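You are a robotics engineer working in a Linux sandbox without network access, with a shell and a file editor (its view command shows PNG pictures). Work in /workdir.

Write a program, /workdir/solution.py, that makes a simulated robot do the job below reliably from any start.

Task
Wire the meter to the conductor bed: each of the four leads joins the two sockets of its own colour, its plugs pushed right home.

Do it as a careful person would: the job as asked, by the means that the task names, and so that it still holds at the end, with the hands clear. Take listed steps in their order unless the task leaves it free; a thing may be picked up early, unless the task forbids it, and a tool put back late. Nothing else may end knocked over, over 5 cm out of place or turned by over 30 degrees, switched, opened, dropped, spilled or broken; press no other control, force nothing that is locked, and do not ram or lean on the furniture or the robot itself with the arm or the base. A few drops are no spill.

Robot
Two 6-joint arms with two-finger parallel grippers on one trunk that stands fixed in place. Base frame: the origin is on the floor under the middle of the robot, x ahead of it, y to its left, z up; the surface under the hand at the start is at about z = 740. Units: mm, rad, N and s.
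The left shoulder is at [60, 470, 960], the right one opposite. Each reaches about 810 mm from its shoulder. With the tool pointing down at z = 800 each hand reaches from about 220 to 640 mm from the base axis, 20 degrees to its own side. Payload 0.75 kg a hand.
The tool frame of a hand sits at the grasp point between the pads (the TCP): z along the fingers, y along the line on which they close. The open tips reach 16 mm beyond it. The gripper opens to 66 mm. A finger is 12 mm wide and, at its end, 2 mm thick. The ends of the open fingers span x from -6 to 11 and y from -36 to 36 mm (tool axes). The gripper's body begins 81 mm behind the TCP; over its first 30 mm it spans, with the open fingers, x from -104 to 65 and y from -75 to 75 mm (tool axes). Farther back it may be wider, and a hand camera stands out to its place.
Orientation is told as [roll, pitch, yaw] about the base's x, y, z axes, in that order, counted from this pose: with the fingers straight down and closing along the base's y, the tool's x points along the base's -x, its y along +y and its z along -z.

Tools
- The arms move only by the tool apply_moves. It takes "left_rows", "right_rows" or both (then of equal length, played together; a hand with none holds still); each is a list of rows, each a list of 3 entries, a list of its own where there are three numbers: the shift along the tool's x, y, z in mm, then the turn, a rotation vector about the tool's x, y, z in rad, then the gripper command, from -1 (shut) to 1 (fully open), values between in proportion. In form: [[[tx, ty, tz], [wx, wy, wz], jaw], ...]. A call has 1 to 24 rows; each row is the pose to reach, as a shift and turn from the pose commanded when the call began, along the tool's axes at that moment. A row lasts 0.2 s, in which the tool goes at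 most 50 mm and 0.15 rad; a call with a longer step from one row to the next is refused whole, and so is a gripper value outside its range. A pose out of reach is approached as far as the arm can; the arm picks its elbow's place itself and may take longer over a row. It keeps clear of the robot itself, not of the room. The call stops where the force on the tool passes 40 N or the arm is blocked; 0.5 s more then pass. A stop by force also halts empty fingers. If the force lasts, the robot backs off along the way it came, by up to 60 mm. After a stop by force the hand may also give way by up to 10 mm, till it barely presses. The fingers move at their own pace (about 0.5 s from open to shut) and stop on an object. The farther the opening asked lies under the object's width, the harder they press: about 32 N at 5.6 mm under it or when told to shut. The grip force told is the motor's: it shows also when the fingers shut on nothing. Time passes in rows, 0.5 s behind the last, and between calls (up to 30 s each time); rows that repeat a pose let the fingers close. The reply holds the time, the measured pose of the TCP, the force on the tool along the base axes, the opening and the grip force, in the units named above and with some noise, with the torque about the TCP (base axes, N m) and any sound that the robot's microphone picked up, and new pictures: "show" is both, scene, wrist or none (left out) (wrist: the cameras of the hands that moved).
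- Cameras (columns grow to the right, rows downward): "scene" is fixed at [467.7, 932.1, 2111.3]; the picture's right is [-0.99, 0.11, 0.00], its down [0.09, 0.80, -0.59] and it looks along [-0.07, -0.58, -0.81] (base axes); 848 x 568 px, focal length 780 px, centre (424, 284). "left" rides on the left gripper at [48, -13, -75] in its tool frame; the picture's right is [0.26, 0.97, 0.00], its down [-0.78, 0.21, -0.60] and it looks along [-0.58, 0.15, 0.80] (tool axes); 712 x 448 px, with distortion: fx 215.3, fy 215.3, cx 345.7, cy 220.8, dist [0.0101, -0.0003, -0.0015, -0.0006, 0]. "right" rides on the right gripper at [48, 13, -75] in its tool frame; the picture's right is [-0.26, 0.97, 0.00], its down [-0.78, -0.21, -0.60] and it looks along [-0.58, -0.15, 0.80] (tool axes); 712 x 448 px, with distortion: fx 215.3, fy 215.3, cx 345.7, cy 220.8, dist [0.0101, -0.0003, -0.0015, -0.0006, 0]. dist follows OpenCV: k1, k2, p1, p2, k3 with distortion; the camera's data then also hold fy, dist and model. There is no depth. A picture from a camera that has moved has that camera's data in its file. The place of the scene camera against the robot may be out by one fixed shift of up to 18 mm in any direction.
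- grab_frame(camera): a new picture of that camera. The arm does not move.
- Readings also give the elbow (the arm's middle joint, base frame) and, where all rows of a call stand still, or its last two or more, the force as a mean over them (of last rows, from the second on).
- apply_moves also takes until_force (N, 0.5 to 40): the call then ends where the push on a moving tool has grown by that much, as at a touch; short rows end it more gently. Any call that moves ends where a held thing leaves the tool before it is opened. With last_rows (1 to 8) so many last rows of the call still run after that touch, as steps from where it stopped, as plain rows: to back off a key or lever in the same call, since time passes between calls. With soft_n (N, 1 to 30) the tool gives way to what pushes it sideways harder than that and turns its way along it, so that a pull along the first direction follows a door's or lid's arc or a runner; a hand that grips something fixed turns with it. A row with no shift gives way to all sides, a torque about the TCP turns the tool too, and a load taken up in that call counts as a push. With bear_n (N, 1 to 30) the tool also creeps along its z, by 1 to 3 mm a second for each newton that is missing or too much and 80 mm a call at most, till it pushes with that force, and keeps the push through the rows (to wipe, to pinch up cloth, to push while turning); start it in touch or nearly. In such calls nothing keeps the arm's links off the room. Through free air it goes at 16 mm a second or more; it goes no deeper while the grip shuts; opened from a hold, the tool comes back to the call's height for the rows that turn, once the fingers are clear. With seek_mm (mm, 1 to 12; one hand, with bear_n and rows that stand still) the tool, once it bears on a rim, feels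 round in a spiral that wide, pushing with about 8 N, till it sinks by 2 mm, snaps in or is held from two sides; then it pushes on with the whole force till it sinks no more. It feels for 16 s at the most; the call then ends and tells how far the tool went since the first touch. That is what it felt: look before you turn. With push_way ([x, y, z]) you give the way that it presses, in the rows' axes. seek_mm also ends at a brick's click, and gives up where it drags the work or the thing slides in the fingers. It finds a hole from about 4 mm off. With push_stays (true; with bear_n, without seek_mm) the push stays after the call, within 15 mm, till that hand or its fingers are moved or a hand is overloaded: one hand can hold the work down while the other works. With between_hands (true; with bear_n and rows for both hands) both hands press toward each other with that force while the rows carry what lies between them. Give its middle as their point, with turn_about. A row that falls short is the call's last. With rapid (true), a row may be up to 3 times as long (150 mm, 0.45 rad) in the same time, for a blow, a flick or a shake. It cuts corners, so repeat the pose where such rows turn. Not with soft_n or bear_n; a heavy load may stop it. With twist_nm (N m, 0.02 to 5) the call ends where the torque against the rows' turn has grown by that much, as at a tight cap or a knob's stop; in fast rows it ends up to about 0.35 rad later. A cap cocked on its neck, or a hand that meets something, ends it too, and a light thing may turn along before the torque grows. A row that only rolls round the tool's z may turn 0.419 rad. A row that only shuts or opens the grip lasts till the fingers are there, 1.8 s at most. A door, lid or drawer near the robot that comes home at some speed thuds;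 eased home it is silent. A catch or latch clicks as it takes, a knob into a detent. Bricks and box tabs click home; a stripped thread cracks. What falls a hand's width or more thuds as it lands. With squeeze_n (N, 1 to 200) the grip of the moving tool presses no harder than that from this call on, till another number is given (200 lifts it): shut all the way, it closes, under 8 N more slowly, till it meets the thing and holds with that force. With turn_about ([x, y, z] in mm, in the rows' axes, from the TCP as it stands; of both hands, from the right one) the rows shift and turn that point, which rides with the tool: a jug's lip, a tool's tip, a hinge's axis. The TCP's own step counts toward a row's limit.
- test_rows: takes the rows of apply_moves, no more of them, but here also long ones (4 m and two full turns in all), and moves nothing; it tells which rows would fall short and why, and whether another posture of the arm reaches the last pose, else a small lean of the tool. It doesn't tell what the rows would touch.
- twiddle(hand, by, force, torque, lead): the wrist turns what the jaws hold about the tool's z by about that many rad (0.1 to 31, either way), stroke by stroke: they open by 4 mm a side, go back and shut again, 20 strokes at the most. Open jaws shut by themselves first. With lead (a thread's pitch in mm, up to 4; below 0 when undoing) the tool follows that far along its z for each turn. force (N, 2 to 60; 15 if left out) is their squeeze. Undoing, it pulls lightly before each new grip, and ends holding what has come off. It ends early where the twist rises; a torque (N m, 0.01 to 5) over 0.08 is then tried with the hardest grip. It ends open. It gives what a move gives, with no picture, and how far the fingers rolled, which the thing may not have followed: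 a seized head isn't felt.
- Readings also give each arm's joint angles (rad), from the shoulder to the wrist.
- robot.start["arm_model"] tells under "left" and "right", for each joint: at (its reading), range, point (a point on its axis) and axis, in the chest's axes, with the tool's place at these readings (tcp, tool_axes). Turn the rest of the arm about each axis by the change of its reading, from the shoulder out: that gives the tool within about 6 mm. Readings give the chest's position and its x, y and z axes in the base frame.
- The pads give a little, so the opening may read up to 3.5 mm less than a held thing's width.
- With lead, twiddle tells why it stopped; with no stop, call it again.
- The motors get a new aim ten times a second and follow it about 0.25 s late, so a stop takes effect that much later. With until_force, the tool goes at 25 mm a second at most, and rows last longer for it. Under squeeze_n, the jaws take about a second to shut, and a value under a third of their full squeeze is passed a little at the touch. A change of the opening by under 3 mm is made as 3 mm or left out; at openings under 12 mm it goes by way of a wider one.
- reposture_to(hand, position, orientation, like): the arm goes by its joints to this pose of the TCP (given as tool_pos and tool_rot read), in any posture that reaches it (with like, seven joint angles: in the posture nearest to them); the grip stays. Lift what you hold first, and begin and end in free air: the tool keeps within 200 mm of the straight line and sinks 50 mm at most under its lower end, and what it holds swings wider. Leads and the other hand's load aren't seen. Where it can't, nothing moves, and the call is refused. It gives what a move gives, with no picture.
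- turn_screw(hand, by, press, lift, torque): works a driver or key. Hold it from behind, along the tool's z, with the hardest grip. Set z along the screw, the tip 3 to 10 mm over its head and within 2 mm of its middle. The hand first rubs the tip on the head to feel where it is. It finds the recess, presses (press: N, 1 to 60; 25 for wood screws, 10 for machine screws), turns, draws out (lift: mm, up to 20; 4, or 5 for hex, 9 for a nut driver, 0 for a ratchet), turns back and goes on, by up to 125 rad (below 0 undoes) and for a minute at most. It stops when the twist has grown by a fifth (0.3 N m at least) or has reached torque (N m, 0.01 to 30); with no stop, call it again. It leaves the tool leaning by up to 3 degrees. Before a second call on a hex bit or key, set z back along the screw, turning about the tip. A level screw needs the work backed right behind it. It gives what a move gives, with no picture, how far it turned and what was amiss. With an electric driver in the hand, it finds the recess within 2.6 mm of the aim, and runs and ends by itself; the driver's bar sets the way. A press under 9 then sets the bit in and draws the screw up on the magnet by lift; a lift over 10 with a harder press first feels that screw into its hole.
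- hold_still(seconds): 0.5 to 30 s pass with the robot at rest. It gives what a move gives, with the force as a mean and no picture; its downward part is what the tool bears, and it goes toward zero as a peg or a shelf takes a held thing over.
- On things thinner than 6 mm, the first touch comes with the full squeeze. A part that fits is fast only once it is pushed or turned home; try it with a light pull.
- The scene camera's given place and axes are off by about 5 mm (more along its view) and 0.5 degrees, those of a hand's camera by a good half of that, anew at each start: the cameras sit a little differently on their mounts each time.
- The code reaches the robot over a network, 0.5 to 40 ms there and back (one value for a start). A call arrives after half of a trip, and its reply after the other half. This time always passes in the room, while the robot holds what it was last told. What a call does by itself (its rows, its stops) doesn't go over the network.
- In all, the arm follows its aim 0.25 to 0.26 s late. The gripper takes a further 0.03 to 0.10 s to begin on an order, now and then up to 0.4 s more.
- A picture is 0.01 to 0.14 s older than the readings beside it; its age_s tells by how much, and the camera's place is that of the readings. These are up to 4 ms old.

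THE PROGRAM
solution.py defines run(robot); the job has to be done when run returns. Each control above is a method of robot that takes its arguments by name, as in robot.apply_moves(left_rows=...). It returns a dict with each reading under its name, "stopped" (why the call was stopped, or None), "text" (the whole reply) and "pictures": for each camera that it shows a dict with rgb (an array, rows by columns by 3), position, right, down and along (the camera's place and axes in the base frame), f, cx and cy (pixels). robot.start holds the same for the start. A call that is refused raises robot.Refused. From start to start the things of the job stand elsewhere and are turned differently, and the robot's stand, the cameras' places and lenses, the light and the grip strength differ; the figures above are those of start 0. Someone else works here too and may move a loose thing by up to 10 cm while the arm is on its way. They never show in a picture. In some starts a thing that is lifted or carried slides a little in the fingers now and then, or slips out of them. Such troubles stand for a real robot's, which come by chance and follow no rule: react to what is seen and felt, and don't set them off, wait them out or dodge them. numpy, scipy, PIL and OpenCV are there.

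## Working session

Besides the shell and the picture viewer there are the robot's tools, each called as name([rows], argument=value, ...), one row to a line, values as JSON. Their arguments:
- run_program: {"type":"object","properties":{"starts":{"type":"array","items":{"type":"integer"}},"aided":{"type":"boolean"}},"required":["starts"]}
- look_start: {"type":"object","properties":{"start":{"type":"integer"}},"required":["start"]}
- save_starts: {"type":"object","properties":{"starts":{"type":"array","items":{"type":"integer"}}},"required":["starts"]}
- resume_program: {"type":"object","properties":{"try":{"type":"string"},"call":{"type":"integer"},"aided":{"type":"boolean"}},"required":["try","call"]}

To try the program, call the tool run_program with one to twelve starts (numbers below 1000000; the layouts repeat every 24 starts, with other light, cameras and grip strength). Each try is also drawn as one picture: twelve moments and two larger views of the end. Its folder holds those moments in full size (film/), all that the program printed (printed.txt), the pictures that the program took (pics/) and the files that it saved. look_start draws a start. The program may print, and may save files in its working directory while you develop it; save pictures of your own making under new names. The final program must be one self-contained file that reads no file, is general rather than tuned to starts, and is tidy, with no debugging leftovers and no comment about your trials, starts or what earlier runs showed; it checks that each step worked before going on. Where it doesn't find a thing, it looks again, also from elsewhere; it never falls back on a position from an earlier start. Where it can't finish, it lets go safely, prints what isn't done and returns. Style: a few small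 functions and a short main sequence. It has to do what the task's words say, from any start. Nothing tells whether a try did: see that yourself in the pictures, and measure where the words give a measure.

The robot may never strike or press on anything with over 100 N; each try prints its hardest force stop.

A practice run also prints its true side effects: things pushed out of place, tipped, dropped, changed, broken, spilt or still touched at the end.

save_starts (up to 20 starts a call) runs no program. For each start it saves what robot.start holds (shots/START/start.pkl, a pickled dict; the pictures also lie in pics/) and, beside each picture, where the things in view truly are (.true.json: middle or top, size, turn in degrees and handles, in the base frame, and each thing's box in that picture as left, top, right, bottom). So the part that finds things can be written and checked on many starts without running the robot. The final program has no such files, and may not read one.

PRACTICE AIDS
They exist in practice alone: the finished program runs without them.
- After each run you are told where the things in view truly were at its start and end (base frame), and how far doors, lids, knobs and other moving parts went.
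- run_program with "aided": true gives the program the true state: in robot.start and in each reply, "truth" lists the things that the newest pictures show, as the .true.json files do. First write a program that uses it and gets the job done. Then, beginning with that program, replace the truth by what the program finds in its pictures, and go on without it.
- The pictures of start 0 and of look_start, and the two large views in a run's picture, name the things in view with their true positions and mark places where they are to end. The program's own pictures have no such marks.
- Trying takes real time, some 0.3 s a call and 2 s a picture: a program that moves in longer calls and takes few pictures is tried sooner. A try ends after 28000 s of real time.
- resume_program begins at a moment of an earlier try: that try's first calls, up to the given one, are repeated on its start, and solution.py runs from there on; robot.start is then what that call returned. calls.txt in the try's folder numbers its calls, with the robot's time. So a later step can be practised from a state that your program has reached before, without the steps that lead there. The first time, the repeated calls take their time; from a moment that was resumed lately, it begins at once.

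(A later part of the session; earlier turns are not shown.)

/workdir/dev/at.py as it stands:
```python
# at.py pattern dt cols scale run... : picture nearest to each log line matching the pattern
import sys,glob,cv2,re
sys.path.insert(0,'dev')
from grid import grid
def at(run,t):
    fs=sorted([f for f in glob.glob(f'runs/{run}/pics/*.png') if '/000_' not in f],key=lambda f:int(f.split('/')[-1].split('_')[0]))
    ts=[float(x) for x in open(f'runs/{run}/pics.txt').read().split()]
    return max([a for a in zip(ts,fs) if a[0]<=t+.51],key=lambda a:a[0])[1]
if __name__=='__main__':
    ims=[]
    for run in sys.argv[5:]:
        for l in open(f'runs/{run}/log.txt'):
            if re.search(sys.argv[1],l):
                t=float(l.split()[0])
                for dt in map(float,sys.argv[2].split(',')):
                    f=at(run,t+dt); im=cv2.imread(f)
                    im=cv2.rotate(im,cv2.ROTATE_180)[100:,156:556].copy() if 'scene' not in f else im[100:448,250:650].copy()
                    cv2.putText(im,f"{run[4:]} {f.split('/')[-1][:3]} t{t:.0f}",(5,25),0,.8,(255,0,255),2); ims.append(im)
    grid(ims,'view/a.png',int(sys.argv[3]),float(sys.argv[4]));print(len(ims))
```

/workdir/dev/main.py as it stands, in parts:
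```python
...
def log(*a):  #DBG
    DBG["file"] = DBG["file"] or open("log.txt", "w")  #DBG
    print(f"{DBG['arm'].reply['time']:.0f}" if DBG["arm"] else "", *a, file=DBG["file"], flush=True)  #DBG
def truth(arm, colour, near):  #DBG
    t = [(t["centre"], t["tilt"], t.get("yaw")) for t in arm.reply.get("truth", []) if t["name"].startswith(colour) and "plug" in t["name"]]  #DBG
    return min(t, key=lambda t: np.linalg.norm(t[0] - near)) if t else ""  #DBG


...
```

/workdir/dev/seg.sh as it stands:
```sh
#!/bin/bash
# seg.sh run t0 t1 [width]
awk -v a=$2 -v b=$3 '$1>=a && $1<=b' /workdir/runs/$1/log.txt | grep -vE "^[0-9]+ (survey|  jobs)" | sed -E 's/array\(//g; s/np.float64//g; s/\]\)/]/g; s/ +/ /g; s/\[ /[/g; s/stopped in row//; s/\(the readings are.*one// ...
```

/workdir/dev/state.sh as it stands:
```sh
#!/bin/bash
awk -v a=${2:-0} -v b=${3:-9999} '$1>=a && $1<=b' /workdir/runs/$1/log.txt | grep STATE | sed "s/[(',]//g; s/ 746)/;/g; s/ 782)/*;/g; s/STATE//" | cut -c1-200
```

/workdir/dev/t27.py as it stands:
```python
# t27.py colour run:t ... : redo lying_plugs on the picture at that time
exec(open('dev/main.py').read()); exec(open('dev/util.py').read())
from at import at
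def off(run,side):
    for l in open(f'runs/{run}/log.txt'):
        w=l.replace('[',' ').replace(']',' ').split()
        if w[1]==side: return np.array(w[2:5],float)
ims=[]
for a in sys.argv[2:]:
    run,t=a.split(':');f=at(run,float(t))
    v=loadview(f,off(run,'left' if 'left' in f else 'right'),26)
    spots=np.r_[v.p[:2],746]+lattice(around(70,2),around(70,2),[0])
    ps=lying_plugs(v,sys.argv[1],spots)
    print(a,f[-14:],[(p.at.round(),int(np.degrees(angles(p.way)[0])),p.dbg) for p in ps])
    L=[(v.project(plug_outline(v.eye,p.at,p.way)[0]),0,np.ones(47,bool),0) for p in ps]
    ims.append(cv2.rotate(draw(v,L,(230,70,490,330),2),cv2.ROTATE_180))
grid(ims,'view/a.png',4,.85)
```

```bash
cd /workdir && cat > dev/tr.py <<'E'
import sys
run,t0,t1,col=sys.argv[1],float(sys.argv[2]),float(sys.argv[3]),sys.argv[4].split(',')
for l in open(f'runs/{run}/truth.txt'):
    t,side,p,th=eval(l)
    if t0<=t<=t1: print(t,side[0],[round(x) for x in p],[(n,*[int(x) for x in c]) for n,c,k in th if n in col])
E
python3 dev/tr.py 024_start16 357 372 red; python3 dev/tr.py 024_start3 1112 1142 red,yel | awk 'NR%1==0' | cut -c1-200; dev/seg.sh 024_start3 1112 1149 200 | grep -v STATE
cat > dev/t28.py <<'E'
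import glob,re,numpy as np
rows=[]
for f in sorted(glob.glob('runs/02[34]_*/log.txt')):
    face=467 if f.split('start')[1].split('/')[0] in('1','19') else 517
    for l in open(f):
        if '  enter' in l:
            a=[np.array(x.split(),float) for x in re.findall(r'\[([-\d. ]+)\]',l)]
            c=eval(l[l.rindex('(['):])
            rows.append((a[2][0],a[-1][0],c[0][0]-face+16,c[1],len(a)-2,a[2][1],a[2][2]))
r=np.array(rows);print(len(r))
np.set_printoptions(precision=1,suppress=True,linewidth=200)
out=r[:,2]<3
print('on the panel: first, last');print(r[out][np.argsort(-r[out,1])][:14,[0,1,2,3,5,6]].T)
print('in');print(r[~out][np.argsort(r[~out,1])][:24,[0,1,2,3]].T); print(out.sum())
print(np.percentile(r[~out,0],[0,5,25,50,75,95,100]),np.percentile(r[~out,1]-r[~out,0],[0,5,25,50,75,95,100]))
k=~out&(r[:,1]-r[:,0]<2.5);print(r[k][:,[0,1,2]].T)
E
python3 dev/t28.py
```

```text
357.4 l [496, 79, 799] [('red', 456, 254, 754), ('red', 517, 330, 782), ('red', 508, 76, 783)]
359.0 l [497, 79, 799] [('red', 457, 254, 754), ('red', 517, 330, 782), ('red', 509, 76, 783)]
360.5 l [498, 79, 800] [('red', 457, 253, 754), ('red', 517, 330, 782), ('red', 510, 75, 783)]
362.0 l [499, 79, 800] [('red', 457, 253, 754), ('red', 517, 330, 782), ('red', 510, 75, 783)]
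363.6 l [502, 79, 800] [('red', 457, 253, 754), ('red', 517, 330, 782), ('red', 510, 75, 784)]
364.7 l [502, 79, 800] [('red', 457, 253, 754), ('red', 517, 330, 782), ('red', 510, 75, 783)]
366.7 l [502, 79, 800] [('red', 457, 253, 753), ('red', 517, 330, 782), ('red', 510, 75, 781)]
368.0 l [503, 78, 805] [('red', 459, 255, 753), ('red', 517, 330, 782), ('red', 510, 75, 781)]
368.9 l [503, 78, 805] [('red', 459, 255, 753), ('red', 517, 330, 782), ('red', 510, 75, 781)]
370.3 l [504, 79, 805] [('red', 459, 255, 753), ('red', 517, 330, 782), ('red', 510, 75, 781)]
1117.8 l [468, 179, 822] [('red', 402, 203, 761), ('red', 517, 330, 782), ('red', 517, 75, 782), ('yel', 389, 129, 760), ('yel', 517, 25, 782), ('yel', 517, 230, 782)]
1121.7 l [442, 227, 911] [('red', 402, 203, 761), ('red', 517, 330, 782), ('red', 517, 75, 782), ('yel', 389, 129, 760), ('yel', 517, 25, 782), ('yel', 517, 230, 782)]
1125.5 l [441, 154, 826] [('red', 402, 203, 761), ('red', 517, 330, 782), ('red', 517, 75, 782), ('yel', 389, 129, 760), ('yel', 517, 25, 782), ('yel', 517, 230, 782)]
1127.3 l [441, 154, 777] [('red', 402, 203, 761), ('red', 517, 330, 782), ('red', 517, 75, 782), ('yel', 389, 129, 760), ('yel', 517, 25, 782), ('yel', 517, 230, 782)]
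1128.6 l [451, 155, 779] [('red', 402, 203, 761), ('red', 517, 330, 782), ('red', 517, 75, 782), ('yel', 389, 129, 760), ('yel', 517, 25, 782), ('yel', 517, 230, 782)]
1130.5 l [449, 159, 762] [('red', 402, 203, 761), ('red', 517, 330, 782), ('red', 517, 75, 782), ('yel', 389, 129, 760), ('yel', 517, 25, 782), ('yel', 517, 230, 782)]
1131.4 l [449, 159, 762] [('red', 402, 203, 761), ('red', 517, 330, 782), ('red', 517, 75, 782), ('yel', 389, 129, 760), ('yel', 517, 25, 782), ('yel', 517, 230, 782)]
1132.7 l [441, 151, 762] [('red', 402, 203, 761), ('red', 517, 330, 782), ('red', 517, 75, 782), ('yel', 389, 129, 760), ('yel', 517, 25, 782), ('yel', 517, 230, 782)]
1134.2 l [417, 202, 765] [('red', 402, 203, 761), ('red', 517, 330, 782), ('red', 517, 75, 782), ('yel', 388, 139, 762), ('yel', 517, 25, 782), ('yel', 517, 230, 782)]
1137.6 l [256, 275, 811] [('red', 337, 227, 784), ('red', 418, 325, 749), ('red', 517, 76, 782), ('yel', 333, 196, 785), ('yel', 517, 26, 782), ('yel', 362, 375, 748)]
1139.3 l [303, 262, 761] [('red', 341, 209, 769), ('red', 426, 325, 748), ('red', 517, 75, 782), ('yel', 343, 188, 763), ('yel', 517, 25, 782), ('yel', 353, 410, 746)]
1140.9 l [298, 257, 761] [('red', 335, 203, 768), ('red', 420, 325, 749), ('red', 517, 75, 782), ('yel', 340, 185, 762), ('yel', 517, 25, 782), ('yel', 349, 406, 747)]
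1112 JOB left blue [507.48 149.8 746.2 ] -> [520.75 -18.32 788.77]
1118 again 60 [([507.43, 164.48, 744.86], -67, [1. , 0.98, 0. ]), ([464.65, 121.9 , 748.96], -59, [1. , 0.89, 0. ])] ([502.0, 172.0, 746.0], 90, 49.0)
1118 grip 83.65 [22. 10.] room -10 0.0
1118 HEMMED
1122 piece 70 [(85, [450.34, 136.8 , 746.2 ], [0.5 , -0.87, -0. ], [0.96, 0. ], (0.38))]
1127 again 24 [([429.49, 185.01, 746.2 ], 127, [1. , 0.18]), ([450.19, 158.03, 746.2 ], -53, [1. , 0.3]), ([435.49, 177.01, 746.2 ], 127, [0.96, 0.43]), ([456.19, 150.03, 746.2 ], -53, [0.96, 0.81])] 
1129 again 24 [([427.49, 187.01, 746.2 ], 127, [1. , 0.95]), ([448.19, 160.03, 746.2 ], -53, [1. , 0.95]), ([433.49, 179.01, 746.2 ], 127, [0.99, 0.57]), ([454.19, 152.03, 746.2 ], -53, [0.99, 0.57])]
1130 down 2.5 [1.12 -1.47 4.26] [-1.7, 2.1, 14.8]
1133 shut [-6.48 -8.87 3.96] 1.6
1133 tug [507.43 164.48 744.86] [447.88 160.07 757.64] 61.06 [253.47 277.4 810. ] [253.47 277.4 765.64]
1139 tugged 1.3 ([317.0, 229.0, 746.0], 90, 41.0)
1149 JOB left blue [308.66 190.84 746.2 ] -> [520.75 -18.32 788.77]
177
on the panel: first, last
[[ 5.3  5.7  5.2  4.5  3.9  4.3  4.   3.3  3.7  3.2  3.4  2.3  2.8  2.5]
 [ 6.3  6.   5.8  4.9  4.9  4.5  4.5  4.3  4.1  3.8  3.7  3.3  3.1  2.9]
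 [ 0.   0.   0.   1.   1.   0.   1.   1.   1.   1.   0.   2.   0.   0. ]
 [91.  86.  85.  86.  90.  90.  88.  90.  82.  90.  89.  88.  89.  93. ]
 [ 2.3 -4.2 -2.9  0.6 -0.3 -3.8 -0.9 -0.1 -3.1 -0.5 -1.2 -1.   2.3 -2.2]
 [ 0.1 -0.4 -0.4  0.2 -0.5  1.1  0.7  0.6  0.3  0.7  1.8  0.2  0.6 -0.2]]
in
[[ 0.8  1.  -3.5  0.5  1.4  1.2 -0.5  0.7  0.4  1.   1.8  1.   0.8  2.   2.5  2.1 -1.4 -0.5  1.7  2.3 -0.5  2.1  2.5  3.1]
 [ 6.   6.   6.3  6.5  6.5  6.6  6.7  6.8  7.   7.1  7.1  7.1  7.1  7.1  7.2  7.2  7.2  7.2  7.5  7.6  7.7  7.7  7.7  7.7]
 [ 7.   9.  10.   9.   9.   9.   9.  11.   7.   9.   6.   9.   7.   8.   6.   6.  10.   9.  11.   8.   9.   9.   5.   5. ]
 [87.  94.  92.  88.  89.  88.  88.  92.  86.  93.  85.  87.  87.  89.  83.  86.  92.  86.  90.  86.  86.  89.  85.  85. ]]
23
[-3.5  0.6  1.8  2.5  3.4  4.5  5.3] [ 4.5  5.1  5.9  7.   7.7  9.  10.6]
[]
```

```bash
cd /workdir && cat > dev/t29.py <<'E'
import glob,re,sys,numpy as np,collections
C=collections.Counter()
for f in sorted(glob.glob(f'runs/{sys.argv[1]}_*/log.txt')):
    seq=[];job='';ent=''
    for l in open(f):
        w=l.split()
        if 'JOB' in l: job=w[2][0]+' '+w[3]
        if '  enter' in l: c=eval(l[l.rindex('(['):]);seq=[];ent=f"in {c[0][0]:.0f} y{c[0][1]:.0f} t{c[1]}"
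        if '  press' in l: c=eval(l[l.rindex('(['):]);seq.append(f"{w[2]}/{w[3]}:{c[0][0]-500:.0f}t{c[1]}")
        if 'STOP' in l: seq.append('STOP')
        if '  home' in l:
            c=eval(l[l.rindex('(['):]);C[(ent!='',len(seq),w[2])]+=1
            if w[2]=='False' or len(seq)>3 or not ent or c[0][0]%50<16: print(f[5:-8],w[0],job if ent else 'check',ent,*seq,'=>',w[2],c[0][0])
            seq=[];ent=''
print(sorted(C.items()))
E
python3 dev/t29.py 024
```

```text
024_start10 107 l red in 510 y75 t87 22/0:10t86 25/0:11t87 28/0:11t87 22/3:13t91 25/3:17t90 => True 517.0
024_start10 172 l red in 510 y330 t89 22/0:12t89 25/0:12t89 28/0:13t89 22/3:13t91 25/3:16t91 => True 517.0
024_start10 402 r yellow in 510 y24 t88 22/0:11t87 STOP STOP 22/-3:13t91 25/-3:17t90 => True 517.0
024_start10 474 l blue in 509 y-24 t87 22/0:10t88 25/0:10t87 STOP 22/3:13t92 25/3:17t92 => True 517.0
024_start10 531 r blue in 507 y-231 t85 22/0:8t85 25/0:9t85 28/0:9t85 22/3:12t90 25/3:15t89 28/3:17t89 => True 517.0
024_start10 1153 r black in 508 y-330 t86 22/0:9t86 25/0:10t85 28/0:10t85 22/3:11t91 25/3:12t91 28/3:17t90 => True 517.0
024_start10 1240 l red in 510 y76 t89 22/0:11t89 25/0:11t89 28/0:15t89 22/3:17t90 => True 517.0
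024_start10 1320 l red in 508 y330 t89 22/0:10t88 25/0:11t88 28/0:11t88 22/3:13t90 25/3:17t91 => True 517.0
024_start12 108 l red in 510 y331 t90 22/0:11t90 25/0:12t90 28/0:13t90 22/3:12t90 25/3:17t91 => True 517.0
024_start13 126 l blue in 510 y-24 t88 22/0:11t88 25/0:11t87 STOP 22/3:13t91 25/3:13t92 28/3:17t90 => True 517.0
024_start13 243 r black in 510 y-331 t88 22/0:10t88 25/0:11t88 28/0:12t88 22/3:13t91 25/3:17t91 => True 517.0
024_start13 523 l yellow in 510 y230 t93 22/0:12t92 25/0:13t92 28/0:13t92 22/3:13t90 25/3:17t91 => True 517.0
024_start14 118 l red in 510 y26 t88 22/0:11t88 25/0:12t88 28/0:12t88 22/3:17t91 => True 517.0
024_start14 176 l red in 510 y280 t88 22/0:11t88 25/0:12t88 28/0:13t88 22/3:14t91 25/3:17t89 => True 517.0
024_start14 246 r black in 509 y-127 t88 22/0:9t88 25/0:10t88 28/0:10t88 22/3:10t92 25/3:11t92 28/3:12t91 22/-3:12t90 25/-3:13t89 28/-3:14t89 => False 514.0
024_start14 339 r black in 507 y-380 t86 22/0:9t85 25/0:9t85 28/0:9t85 22/3:10t92 25/3:11t91 28/3:13t90 22/-3:11t89 25/-3:12t88 28/-3:12t87 => False 512.0
024_start14 426 r blue in 510 y-76 t88 22/0:11t88 25/0:12t87 28/0:12t87 22/3:17t89 => True 517.0
024_start14 481 r blue in 510 y-281 t87 22/0:10t87 25/0:11t87 28/0:11t87 22/3:12t91 25/3:17t91 => True 517.0
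024_start14 786 r yellow in 510 y-26 t87 22/0:10t87 25/0:10t87 28/0:12t88 22/3:17t90 => True 517.0
024_start14 867 l yellow in 509 y180 t89 22/0:10t88 25/0:11t88 28/0:11t88 22/3:12t90 25/3:17t89 => True 517.0
024_start14 895 check  22/0:17t89 => True 517.0
024_start14 989 r black in 506 y-380 t85 22/0:8t85 25/0:8t84 28/0:8t84 22/3:11t89 25/3:11t89 28/3:14t89 22/-3:15t89 25/-3:17t87 => True 517.0
024_start15 168 l red in 510 y330 t87 22/0:10t87 25/0:11t87 28/0:11t87 22/3:12t91 25/3:13t91 28/3:17t90 => True 517.0
024_start15 237 r yellow in 510 y24 t88 22/0:10t88 25/0:11t87 28/0:12t87 22/3:12t91 25/3:12t91 STOP 22/-3:12t89 STOP => False 512.0
024_start15 330 r black in 510 y-76 t87 22/0:11t88 25/0:12t88 28/0:12t88 22/3:17t89 => True 517.0
024_start15 385 r black in 510 y-331 t87 22/0:10t88 25/0:11t88 28/0:12t88 22/3:13t91 25/3:17t90 => True 517.0
024_start15 844 l blue in 509 y-24 t86 22/0:9t86 25/0:9t85 STOP 22/3:12t89 25/3:17t89 => True 517.0
024_start15 965 r blue in 511 y-230 t88 22/0:12t88 25/0:12t87 28/0:12t87 22/3:13t90 25/3:17t88 => True 517.0
024_start15 1002 check  22/0:15t90 25/0:17t89 => True 517.0
024_start16 110 l red in 510 y330 t86 22/0:10t86 25/0:10t86 28/0:10t86 22/3:12t90 25/3:13t90 28/3:16t89 => True 517.0
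024_start16 171 l blue in 509 y-24 t86 22/0:9t86 25/0:10t85 28/0:10t85 22/3:13t89 25/3:17t89 => True 517.0
024_start16 307 r blue in 510 y-231 t86 22/0:10t87 25/0:11t87 28/0:11t86 22/3:13t89 25/3:15t88 28/3:17t88 => True 517.0
024_start16 483 l yellow in 510 y230 t88 22/0:11t88 25/0:12t88 28/0:13t88 22/3:13t91 25/3:17t89 => True 517.0
024_start16 558 r black in 510 y-76 t87 22/0:10t87 25/0:11t87 28/0:11t87 22/3:17t91 => True 517.0
024_start16 608 r black in 510 y-330 t87 22/0:10t87 25/0:11t87 28/0:12t87 22/3:12t92 25/3:17t90 => True 517.0
024_start16 646 check  22/0:10t93 25/0:17t91 => True 517.0
024_start2 110 l red in 510 y331 t88 22/0:10t88 25/0:11t88 28/0:12t88 22/3:13t90 25/3:15t89 28/3:17t89 => True 517.0
024_start2 286 r yellow in 511 y24 t88 22/0:12t88 25/0:13t88 STOP 22/3:12t91 STOP 22/-3:12t90 25/-3:12t90 STOP => False 512.0
024_start2 349 l yellow in 510 y231 t88 22/0:10t88 25/0:10t88 28/0:11t88 22/3:13t90 25/3:15t89 28/3:17t89 => True 517.0
024_start2 512 r black in 510 y-331 t89 22/0:10t89 25/0:10t89 28/0:11t89 22/3:11t90 25/3:12t90 28/3:12t90 22/-3:12t90 25/-3:12t90 28/-3:13t90 => False 513.0
024_start2 529 check  22/0:16t89 => True 517.0
024_start2 560 check  22/0:17t90 => True 517.0
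024_start3 108 r black in 510 y-76 t88 22/0:10t88 25/0:10t88 28/0:11t88 22/3:12t91 25/3:12t91 28/3:17t90 => True 517.0
024_start3 171 r black in 508 y-330 t88 22/0:10t86 25/0:10t86 28/0:10t86 22/3:12t91 25/3:13t91 28/3:17t88 => True 517.0
024_start3 232 r yellow in 510 y24 t87 22/0:11t87 25/0:12t87 28/0:12t88 22/3:13t90 25/3:17t89 => True 517.0
024_start3 1041 l red in 510 y330 t88 22/0:12t88 25/0:13t88 28/0:15t88 22/3:17t90 => True 517.0
024_start3 1102 l yellow in 510 y230 t94 22/0:10t94 25/0:10t94 STOP 22/3:10t93 25/3:11t93 28/3:11t94 22/-3:11t92 25/-3:17t90 => True 517.0
024_start3 1298 r blue in 509 y-230 t86 22/0:10t86 25/0:10t86 28/0:10t86 22/3:11t92 25/3:16t90 => True 517.0
024_start4 158 l red in 509 y281 t89 22/0:10t89 25/0:11t89 28/0:11t89 22/3:11t90 25/3:13t90 28/3:15t91 22/-3:17t89 => True 517.0
024_start4 221 r black in 510 y-126 t87 22/0:10t87 25/0:10t87 28/0:10t87 22/3:12t92 25/3:13t92 28/3:17t89 => True 517.0
024_start4 291 r black in 507 y-380 t87 22/0:10t86 25/0:10t86 28/0:10t86 22/3:12t91 25/3:17t89 => True 517.0
024_start4 378 r blue in 508 y-76 t88 22/0:10t87 25/0:10t87 28/0:11t87 22/3:12t92 25/3:13t92 28/3:17t90 => True 517.0
024_start4 425 r blue in 510 y-280 t88 22/0:12t88 25/0:12t88 28/0:15t88 22/3:17t90 => True 517.0
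024_start4 537 r yellow in 511 y-25 t92 22/0:12t92 25/0:12t92 STOP 22/3:17t91 => True 517.0
024_start4 630 l yellow in 509 y181 t90 22/0:10t88 25/0:11t88 28/0:12t88 22/3:13t91 25/3:15t90 28/3:17t89 => True 517.0
024_start5 230 r black in 510 y-126 t89 22/0:11t88 25/0:12t88 28/0:12t88 22/3:13t91 25/3:17t90 => True 517.0
024_start5 312 r black in 510 y-380 t87 22/0:11t87 25/0:11t88 28/0:11t87 22/3:12t90 25/3:16t89 => True 517.0
024_start5 736 r blue in 510 y-280 t88 22/0:11t88 25/0:12t88 28/0:13t88 22/3:17t90 => True 517.0
024_start6 108 l red in 510 y76 t88 22/0:11t88 25/0:12t88 28/0:13t88 22/3:17t91 => True 517.0
024_start6 167 l red in 510 y330 t88 22/0:11t88 25/0:12t88 28/0:12t87 22/3:13t91 25/3:17t91 => True 517.0
024_start6 281 r blue in 511 y-230 t88 22/0:11t88 25/0:12t88 28/0:13t88 22/3:13t90 25/3:17t89 => True 517.0
024_start6 398 r yellow in 510 y24 t88 22/0:10t87 25/0:11t87 28/0:11t87 22/3:12t91 25/3:12t91 28/3:12t91 22/-3:12t91 25/-3:12t90 28/-3:12t90 => False 511.0
024_start6 488 l yellow in 510 y231 t89 22/0:11t89 25/0:11t89 28/0:12t89 22/3:12t91 25/3:12t91 28/3:12t91 22/-3:12t90 25/-3:13t90 28/-3:13t90 => False 514.0
024_start6 675 r black in 509 y-331 t85 22/0:9t85 25/0:9t85 28/0:9t84 22/3:13t89 25/3:17t88 => True 517.0
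024_start6 709 check  22/0:12t92 25/0:17t90 => True 517.0
024_start6 727 check  22/0:16t89 => True 517.0
024_start9 167 l red in 510 y329 t93 22/0:10t93 25/0:11t93 28/0:11t93 22/3:11t92 25/3:11t92 STOP 22/-3:11t92 25/-3:11t92 28/-3:11t92 => False 511.0
024_start9 339 r yellow in 510 y25 t87 22/0:10t86 STOP 22/3:11t91 STOP STOP => False 512.0
024_start9 578 l blue in 510 y-25 t88 22/0:11t88 25/0:12t87 28/0:12t87 22/3:12t90 25/3:12t90 28/3:13t91 22/-3:12t90 25/-3:12t90 28/-3:12t90 => False 512.0
024_start9 634 r blue in 508 y-231 t87 22/0:10t86 25/0:10t86 28/0:10t86 22/3:12t91 25/3:17t89 => True 517.0
024_start9 658 check  22/0:17t89 => True 517.0
024_start9 691 check  22/0:12t92 25/0:12t92 28/0:12t91 22/3:12t90 25/3:17t89 => True 517.0
024_start9 715 check  22/0:11t93 25/0:12t92 28/0:17t89 => True 517.0
[((False, 1, 'True'), 5), ((False, 2, 'True'), 3), ((False, 3, 'True'), 1), ((False, 5, 'True'), 1), ((True, 1, 'True'), 4), ((True, 2, 'True'), 10), ((True, 3, 'True'), 15), ((True, 4, 'True'), 11), ((True, 5, 'False'), 1), ((True, 5, 'True'), 26), ((True, 6, 'True'), 13), ((True, 7, 'True'), 1), ((True, 8, 'False'), 2), ((True, 8, 'True'), 2), ((True, 9, 'False'), 7)]
```

```bash
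cd /workdir && python3 dev/tr.py 024_start9 684 730 red | cut -c1-150 | awk '{print $1,$2,$3,$4,$5,$10,$11,$12,$13,$14,$15,$16,$17}'; dev/seg.sh 024_start9 660 730 220 | grep inspect; python3 dev/tr.py 024_start14 1000 1030 blu | awk '{print $1,$2,$3,$4,$5,$10,$11,$12,$13,$14,$15,$16,$17}' | tail -12
```

```text
684.0 l [498, 34, 790] ('red', 515, 75, 782), ('red', 510, 329, 781)]
685.5 l [500, 35, 789] ('red', 515, 75, 782), ('red', 510, 329, 781)]
687.0 l [505, 35, 790] ('red', 515, 75, 782), ('red', 510, 329, 781)]
688.5 l [505, 35, 790] ('red', 515, 75, 782), ('red', 510, 329, 781)]
689.6 l [504, 35, 790] ('red', 515, 75, 782), ('red', 510, 329, 781)]
691.0 l [504, 35, 791] ('red', 515, 75, 782), ('red', 510, 329, 781)]
692.1 l [504, 35, 791] ('red', 515, 75, 782), ('red', 510, 329, 781)]
693.8 l [489, 43, 825] ('red', 515, 75, 782), ('red', 510, 329, 781)]
695.0 l [467, 28, 821] ('red', 515, 75, 782), ('red', 510, 329, 781)]
696.8 l [470, 80, 819] ('red', 515, 75, 782), ('red', 510, 329, 781)]
699.5 l [467, 237, 822] ('red', 515, 75, 782), ('red', 510, 329, 781)]
701.9 l [465, 334, 824] ('red', 515, 75, 782), ('red', 510, 329, 781)]
703.4 l [478, 335, 819] ('red', 515, 75, 782), ('red', 510, 329, 781)]
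705.1 l [493, 337, 793] ('red', 515, 75, 782), ('red', 510, 329, 781)]
706.4 l [493, 340, 793] ('red', 515, 75, 782), ('red', 510, 330, 781)]
707.9 l [494, 341, 793] ('red', 515, 75, 782), ('red', 511, 330, 781)]
709.5 l [495, 340, 794] ('red', 515, 75, 782), ('red', 512, 330, 781)]
711.0 l [501, 341, 796] ('red', 515, 75, 782), ('red', 517, 330, 782)]
712.5 l [501, 341, 796] ('red', 515, 75, 782), ('red', 517, 330, 782)]
713.4 l [501, 341, 796] ('red', 515, 75, 782), ('red', 517, 330, 782)]
714.7 l [501, 341, 796] ('red', 515, 75, 782), ('red', 517, 330, 782)]
716.1 l [501, 341, 796] ('red', 515, 75, 782), ('red', 517, 330, 782)]
717.8 l [484, 342, 833] ('red', 515, 75, 782), ('red', 517, 330, 782)]
718.7 l [466, 337, 822] ('red', 515, 75, 782), ('red', 517, 330, 782)]
720.8 l [440, 338, 881] ('red', 515, 75, 782), ('red', 517, 330, 782)]
722.7 l [320, 339, 961] ('red', 515, 75, 782), ('red', 517, 330, 782)]
723.6 r [320, -340, 956] ('red', 515, 75, 782), ('red', 517, 330, 782)]
662 inspect right blue [523.4 -26.83 782.97] seated [522.31 -26.8 782.37 0.01 -0.01 1.29 0.98 0.99] ring None ([517.0, -25.0, 782.0], 90, 89.0)
671 inspect left yellow [525.6 24.26 781.34] seated [518.28 29.42 781.97 0.01 0. 5.92 1. 0.95] ring None ([512.0, 25.0, 782.0], 91, -91.0)
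695 inspect left yellow [524.2 29.5 781.98] seated [523.53 30.31 781.46 0. 0. 2.26 0.98 0.99] ring None ([517.0, 25.0, 782.0], 90, -89.0)
697 inspect left red [522.82 79.76 781.27] seated [518.31 80.67 780.65 0.01 -0. 3.43 0.96 1. ] ring None ([515.0, 75.0, 782.0], 90, -91.0)
700 inspect left yellow [521.82 237.69 780.28] seated [520.79 237.4 782.26 0.04 0. 2.12 0.98 0.97] ring None ([517.0, 230.0, 782.0], 90, -107.0)
702 inspect left red [521.77 334.86 783.69] seated [513.24 336.64 783.96 0.07 0.02 9.75 1. 0.89] ring None ([510.0, 329.0, 781.0], 93, -113.0)
719 inspect left red [522.97 337.34 784.15] seated [520.1 337.51 784.69 0.04 -0. 2.41 0.98 0.99] ring None ([517.0, 330.0, 782.0], 90, -83.0)
1002.1 r [470, -121, 827] ('blu', 517, -75, 782), ('blu', 516, -280, 782)]
1004.1 r [472, -74, 829] ('blu', 517, -75, 782), ('blu', 516, -280, 782)]
1006.1 r [472, -22, 826] ('blu', 517, -75, 782), ('blu', 516, -280, 782)]
1008.2 r [442, -22, 878] ('blu', 517, -75, 782), ('blu', 516, -280, 782)]
1011.9 r [319, -340, 961] ('blu', 517, -75, 782), ('blu', 516, -280, 782)]
1015.9 l [467, 23, 826] ('blu', 517, -75, 782), ('blu', 516, -280, 782)]
1018.6 l [471, 180, 822] ('blu', 517, -75, 782), ('blu', 516, -280, 782)]
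1021.0 l [466, 279, 824] ('blu', 517, -75, 782), ('blu', 516, -280, 782)]
1022.9 l [439, 279, 881] ('blu', 517, -75, 782), ('blu', 516, -280, 782)]
1025.0 l [319, 338, 959] ('blu', 517, -75, 782), ('blu', 516, -280, 782)]
1026.0 r [320, -341, 956] ('blu', 517, -75, 782), ('blu', 516, -280, 782)]
```

```bash
cd /workdir && cat > dev/t30.py <<'E'
# times at which a plug that was home moved out
import sys,glob
for d in sorted(glob.glob(f'runs/{sys.argv[1]}_*')):
    st={};prev=None
    for l in open(d+'/truth.txt'):
        t,side,p,th=eval(l)
        for n,c,k in th:
            if abs(c[2]-782)<3 and c[0]%50>8 and c[0]%50<19 and c[0]>450:
                key=(n,round(c[1]/25)); x=c[0]%50
                if st.get(key,0)>=17 and x<17: print(d[5:],t,n,c,side,[round(a) for a in p],'from',prev)
                st[key]=x
        prev=[round(a) for a in p]
E
python3 dev/t30.py 024; python3 dev/t30.py 023; cat > dev/t31.py <<'E'
import glob,re,numpy as np,collections
D=collections.defaultdict(list)
for f in sorted(glob.glob('runs/024_*/log.txt')):
    for l in open(f):
        if ' inspect' in l and 'ring None (' in l and 'seated [' in l:
            x=np.array(l.split('seated [')[1].split(']')[0].split(),float);c=eval(l[l.rindex('(['):])
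            if x[6]>.75 and c[0][2]>778: D[(int(c[0][0]%50),l.split()[3]=='black')].append(x[5])
for k in sorted(D): print(k,len(D[k]),np.percentile(D[k],[0,5,50,95,100]).round(1))
E
python3 dev/t31.py
```

```text
024_start10 381.1 yel [509.0, 24.0, 783.0] right [491, 29, 796] from [487, 30, 796]
024_start10 1038.9 red [516.0, 329.0, 783.0] left [405, 193, 902] from [450, 169, 922]
024_start10 1041.0 red [516.0, 77.0, 783.0] left [353, 305, 935] from [405, 193, 902]
024_start14 509.8 blu [516.0, -279.0, 782.0] right [465, -292, 779] from [465, -292, 779]
024_start3 1414.5 red [516.0, 75.0, 782.0] left [332, 43, 763] from [352, 96, 760]
024_start9 189.5 red [516.0, 77.0, 784.0] right [420, -121, 936] from [318, -340, 959]
023_start11 676.8 blu [516.0, -279.0, 782.0] right [311, -116, 763] from [312, -116, 805]
023_start3 551.2 yel [516.0, 26.0, 782.0] right [467, 34, 774] from [470, 27, 767]
023_start3 619.3 red [516.0, 77.0, 782.0] left [270, 264, 826] from [294, 209, 759]
(10, False) 2 [9.4 9.4 9.6 9.7 9.8]
(11, False) 3 [6.5 6.5 7.2 8.3 8.5]
(12, False) 8 [5.3 5.4 6.1 6.8 6.9]
(12, True) 1 [5.5 5.5 5.5 5.5 5.5]
(13, True) 2 [4.6 4.7 5.1 5.5 5.6]
(14, False) 2 [4.9 4.9 5.3 5.7 5.7]
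(14, True) 2 [4.2 4.3 4.6 5.  5. ]
(15, False) 1 [3.4 3.4 3.4 3.4 3.4]
(16, False) 3 [1.7 1.8 2.2 3.1 3.2]
(17, False) 153 [0.2 0.6 1.7 3.3 3.9]
(17, True) 51 [-1.1 -0.5  1.7  3.7  4.3]
```

```bash
cd /workdir && dev/seg.sh 024_start9 177 190 230 | grep -v STATE; dev/seg.sh 024_start6 177 232 230| grep -v STATE;  dev/seg.sh 024_start14 491 727 170| grep -vE "STATE|again 24 .*746.2 \], .*746.2"; dev/state.sh 024_start14 480 730 | sed 's/\[.*bla/bla/'
```

```text
177 JOB right black [458.24 10.99 746.2 ] -> [529.58 -66.4 790.48]
183 STOP  6 (left hand): the force on the tool passed its limit at 40 N  [342.7 240.3 917.6]
183 SETBACK the move was stopped
177 JOB left yellow [259.96 -115.65 746.2 ] -> [523.49 224.08 785.98]
186 again 60 [([296.91, -108.53, 744.15], 84, [0.81, 0.92, 0. ]), ([239.97, -131.26, 740.02], -96, [0.7 , 0.89, 0. ])] ([242.0, -107.0, 746.0], 90, -71.0)
186 grip 30.15 [22. -10.] room 8 0.0
189 again 24 [([239.24, -101.89, 742.19], 84, [0.76, 0.89, 0. ])] ([242.0, -107.0, 746.0], 90, -71.0)
189 SETBACK the place is out of reach
201 JOB right blue [425.79 -31.67 746.2 ] -> [524.44 -244.02 781.76]
214 again 60 [([411.28, -52.63, 746.18], -96, [1. , 0.78, 0. ])] ([411.0, -33.0, 746.0], 90, 159.0)
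214 grip 38.0 [8. 10.] room 43 0.0
216 again 24 [([410.52, -50.16, 749.1 ], -96, [1. , 0.95, 0.06])] ([411.0, -33.0, 746.0], 90, 159.0)
218 down 2.5 [1.84 2.3 0.97] [-5.3, -7.3, 3.5]
219 shut [1.84 1.9 0.07] 11.7
222 held [17.85 0.2 0.84 -0.17 -0.02 0.98 0.69] 11.7 0.0
224 STOP  7 (right hand): the held thing left the tool [419.6 -111.3 819. ]
224 SETBACK the move was stopped
491 JOB right yellow [466.72 -303.07 746.2 ] -> [523.77 -26.3 785.52]
496 again 60 [([401.61, -263.07, 750.67], 98, [0.72, 0.92, 0. ]), ([458.86, -283.48, 748.48], -80, [0.6 , 0.84, 0.5 ])] ([448.0, -262.0, 746.0], 90, -20.0)
496 grip 49.37 [22. 10.] room 2 0.5
498 again 24 [([453.38, -251.87, 750.05], 100, [0.7 , 0.99, 0.5 ])] ([448.0, -262.0, 746.0], 90, -20.0)
508 again 24 [] ([448.0, -262.0, 746.0], 90, -20.0)
508 SETBACK the thing was lost from sight
520 JOB right yellow [411.05 -316.77 746.2 ] -> [523.77 -26.3 785.52]
525 again 60 [([401.72, -266.2 , 748.65], 100, [0.66, 0.96, 0.36]), ([453.91, -255.33, 750.29], 100, [0.77, 0.91, 0.5 ])] ([395.0, -271.0, 746.0], 90, 17.0)
533 again 130 [([393.91, -272.27, 733.95], 101, [0.89, 0.84, 1.05])] ([395.0, -271.0, 746.0], 90, 17.0)
535 again 60 [([389.53, -266.45, 736.5 ], 101, [0.89, 0.85, 1.38])] ([395.0, -271.0, 746.0], 90, 17.0)
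535 grip 0.0 [22. 0.] room 28 1.38
535 HEMMED
540 piece 36 [(73, [416.91, -386.8 , 746.2 ], [-0.13, 0.99, 0. ], [0.78, 0. ], (0.38))]
549 down 2.5 [0.85 0.84 -2.64] [-6.8, 0.4, 4.7]
550 down 5.5 [1.05 0.84 -3.14] [1.0, -0.7, 11.4]
552 shut [3.45 0.54 -3.14] 2.4
552 tug [389.53 -266.45 736.5 ] [409.55 -412.84 757.64] 149.26 [347.83 -359.49 889.26] [347.83 -407.97 765.64]
559 tugged 2.3 ([436.0, -294.0, 746.0], 90, -35.0)
569 JOB right yellow [484.5 -270.7 746.2] -> [523.77 -26.3 785.52]
574 again 60 [([438.28, -290.56, 738.95], 48, [1. , 0.7 , 0.45]), ([445.99, -287.26, 733.06], -121, [0.51, 0.66, 1.5 ])] ([465.0, -255.0, 746.0], 90, -74.0)
576 again 130 [([443.37, -296.08, 737.04], 47, [1. , 0.88, 0.5 ]), ([465.4 , -277. , 728.22], -111, [0.83, 0.73, 0.32])] ([436.0, -294.0, 746.0], 90, -55.0)
578 again 60 [([418.7 , -306.52, 738.68], -132, [0.68, 0.83, 0.5 ])] ([436.0, -294.0, 746.0], 90, -55.0)
578 grip 63.73 [22. 0.] room -6 0.5
578 HEMMED
581 piece 44 [(153, [368.3 , -396.03, 746.2 ], [-0.61, -0.79, -0. ], [0.81, 0. ], (0.38))]
590 down 2.5 [3.05 -1.44 2.76] [1.3, 1.8, 18.8]
593 shut [6.85 -4.34 2.66] 2.5
593 tug [418.7 -306.52 738.68] [374.25 -375.76 757.64] 84.43 [320. -321.96 824.43] [320. -325.06 765.64]
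598 tugged 2.3 ([404.0, -275.0, 746.0], 90, 112.0)
609 JOB right yellow [486.53 -269.93 746.2 ] -> [523.77 -26.3 785.52]
614 again 60 [] ([466.0, -254.0, 746.0], 90, -104.0)
615 again 130 [([470.65, -257.03, 735.38], 63, [0.85, 0.73, 1.27])] ([466.0, -254.0, 746.0], 90, -104.0)
617 again 60 [] ([466.0, -254.0, 746.0], 90, -104.0)
618 again 60 [([467.09, -246.45, 735.86], 64, [0.7 , 0.65, 1.5 ])] ([466.0, -254.0, 746.0], 90, -104.0)
618 grip 61.14 [22. 0.] room -5 1.5
618 HEMMED
622 piece 44 [(51, [448.95, -316.9 , 746.2 ], [0.5 , 0.87, 0. ], [0.69, 0. ], (0.38))]
631 down 2.5 [0.68 0.29 -2.54] [-2.5, -1.8, 5.5]
632 down 5.5 [1.18 0.29 -2.74] [-0.4, -2.1, 13.9]
633 shut [4.18 -2.41 -3.14] 3.1
633 tug [467.09 -246.45 735.86] [423.22 -320.59 757.64] 88.86 [277.04 -325.43 828.87] [277.04 -331.64 765.64]
639 tugged 3.0 ([330.0, -276.0, 746.0], 90, 133.0)
649 JOB right yellow [346.18 -272.61 746.2 ] -> [523.77 -26.3 785.52]
654 again 60 [([323.7 , -255.42, 740.06], 52, [0.87, 0.75, 0.5 ])] ([336.0, -269.0, 746.0], 90, -48.0)
654 grip 14.41 [22. 10.] room 45 0.5
657 again 24 [([331.47, -256.57, 742.66], 61, [0.87, 0.77, 0.5 ]), ([320.32, -250.48, 742.92], 53, [0.93, 0.71, 0.5 ])] ([324.0, -261.0, 746.0], 90, 149.0)
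658 again 24 [([320.8 , -252.96, 742.45], 54, [0.82, 0.79, 0.5 ])] ([324.0, -261.0, 746.0], 90, 149.0)
660 again 24 [([321.3 , -250.52, 742.11], 53, [0.96, 0.78, 0.5 ]), ([332.21, -257.41, 742.43], 60, [0.93, 0.78, 0.5 ])] ([324.0, -261.0, 746.0], 90, 149.0)
663 STOP  8 (right hand): the force on the tool passed its limit at 42 N  [309.9 -268.1 758.2]
663 SETBACK the move was stopped
673 JOB right yellow [337.22 -268.56 746.2 ] -> [523.77 -26.3 785.52]
679 again 60 [([314.06, -251.79, 739.85], 51, [0.96, 0.76, 0.5 ]), ([329.79, -251.67, 737.58], 60, [1. , 0.75, 0.5 ])] ([330.0, -261.0, 746.0], 90, 139.0)
679 grip 10.0 [22. 10.] room 55 0.5
681 again 24 [([325.27, -250.48, 742.07], 61, [1. , 0.81, 0.5 ]), ([311.85, -248.47, 742.17], 50, [0.87, 0.7 , 0.5 ])] ([330.0, -261.0, 746.0], 90, 139.0)
684 down 2.5 [3.28 -1.73 1.94] [-3.0, -7.8, 23.8]
686 shut [5.18 -2.53 0.44] 11.6
688 held [17.9 -0.24 -0.95 0.01 0. 0.96 0.57] 11.6 0.33
691 HEMMED
697 piece 64 [(23, [273.98, -326.18, 746.2 ], [-0.71, -0.71, -0. ], [0.73, 0. ], (0.38))]
709 down 2.5 [-0.46 -0.59 0.86] [-10.0, -7.3, 24.9]
710 shut [7.34 -6.69 1.16] 2.9
710 tug [325.27 -250.48 742.07] [281.96 -299.61 757.64] 67.31 [373.47 -377.6 810. ] [373.47 -377.6 765.64]
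716 tugged 2.8 ([403.0, -330.0, 747.0], 81, 54.0)
727 JOB right yellow [436.64 -394.45 746.2 ] -> [523.77 -26.3 785.52]
491  bla 512 -380*; yel 394 -271; yel 448 -262;]
520  bla 512 -380*; yel 395 -271; yel 448 -262;]
569  bla 512 -380*; yel 436 -294; yel 465 -255;]
609  bla 512 -380*; yel 404 -272; yel 466 -254;]
649  bla 360 -389 747) yel 324 -261; yel 336 -269;]
673  bla 352 -386; yel 315 -258; yel 330 -261;]
727  bla 370 -394; yel 419 -363 748) yel 342 -277;]
```

```bash
cd /workdir && python3 dev/t27.py yellow 024_start14:496 024_start14:498 024_start14:508 024_start14:525 024_start14:578 024_start14:614 024_start6:186 024_start6:189 | sed 's/array//g' | cut -c1-200
```

```text
024_start14:496 /304_right.png [(([ 401., -271.,  751.]), 105, ([0.72, 0.95, 0.  ])), (([ 460., -283.,  749.]), -72, ([0.6 , 0.84, 0.5 ]))]
024_start14:498 /305_right.png [(([ 452., -252.,  750.]), 107, ([0.7 , 0.99, 0.5 ])), (([ 408., -293.,  750.]), -75, ([0.71, 0.75, 0.03]))]
024_start14:508 /307_right.png []
024_start14:525 /316_right.png [(([ 452., -255.,  749.]), 108, ([0.6 , 0.95, 0.5 ])), (([ 408., -294.,  751.]), -71, ([0.68, 0.94, 0.42]))]
024_start14:578 /338_right.png [(([ 433., -283.,  738.]), 55, ([1.  , 0.83, 0.5 ]))]
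024_start14:614 /354_right.png []
024_start6:186 s/111_left.png [(([ 240., -103.,  740.]), 79, ([0.81, 0.98, 0.  ])), (([ 294., -111.,  744.]), 79, ([0.81, 0.94, 0.  ]))]
024_start6:189 s/112_left.png [(([ 240., -101.,  742.]), 79, ([0.76, 0.92, 0.  ])), (([ 293., -106.,  745.]), 80, ([0.7 , 0.71, 0.  ]))]
```

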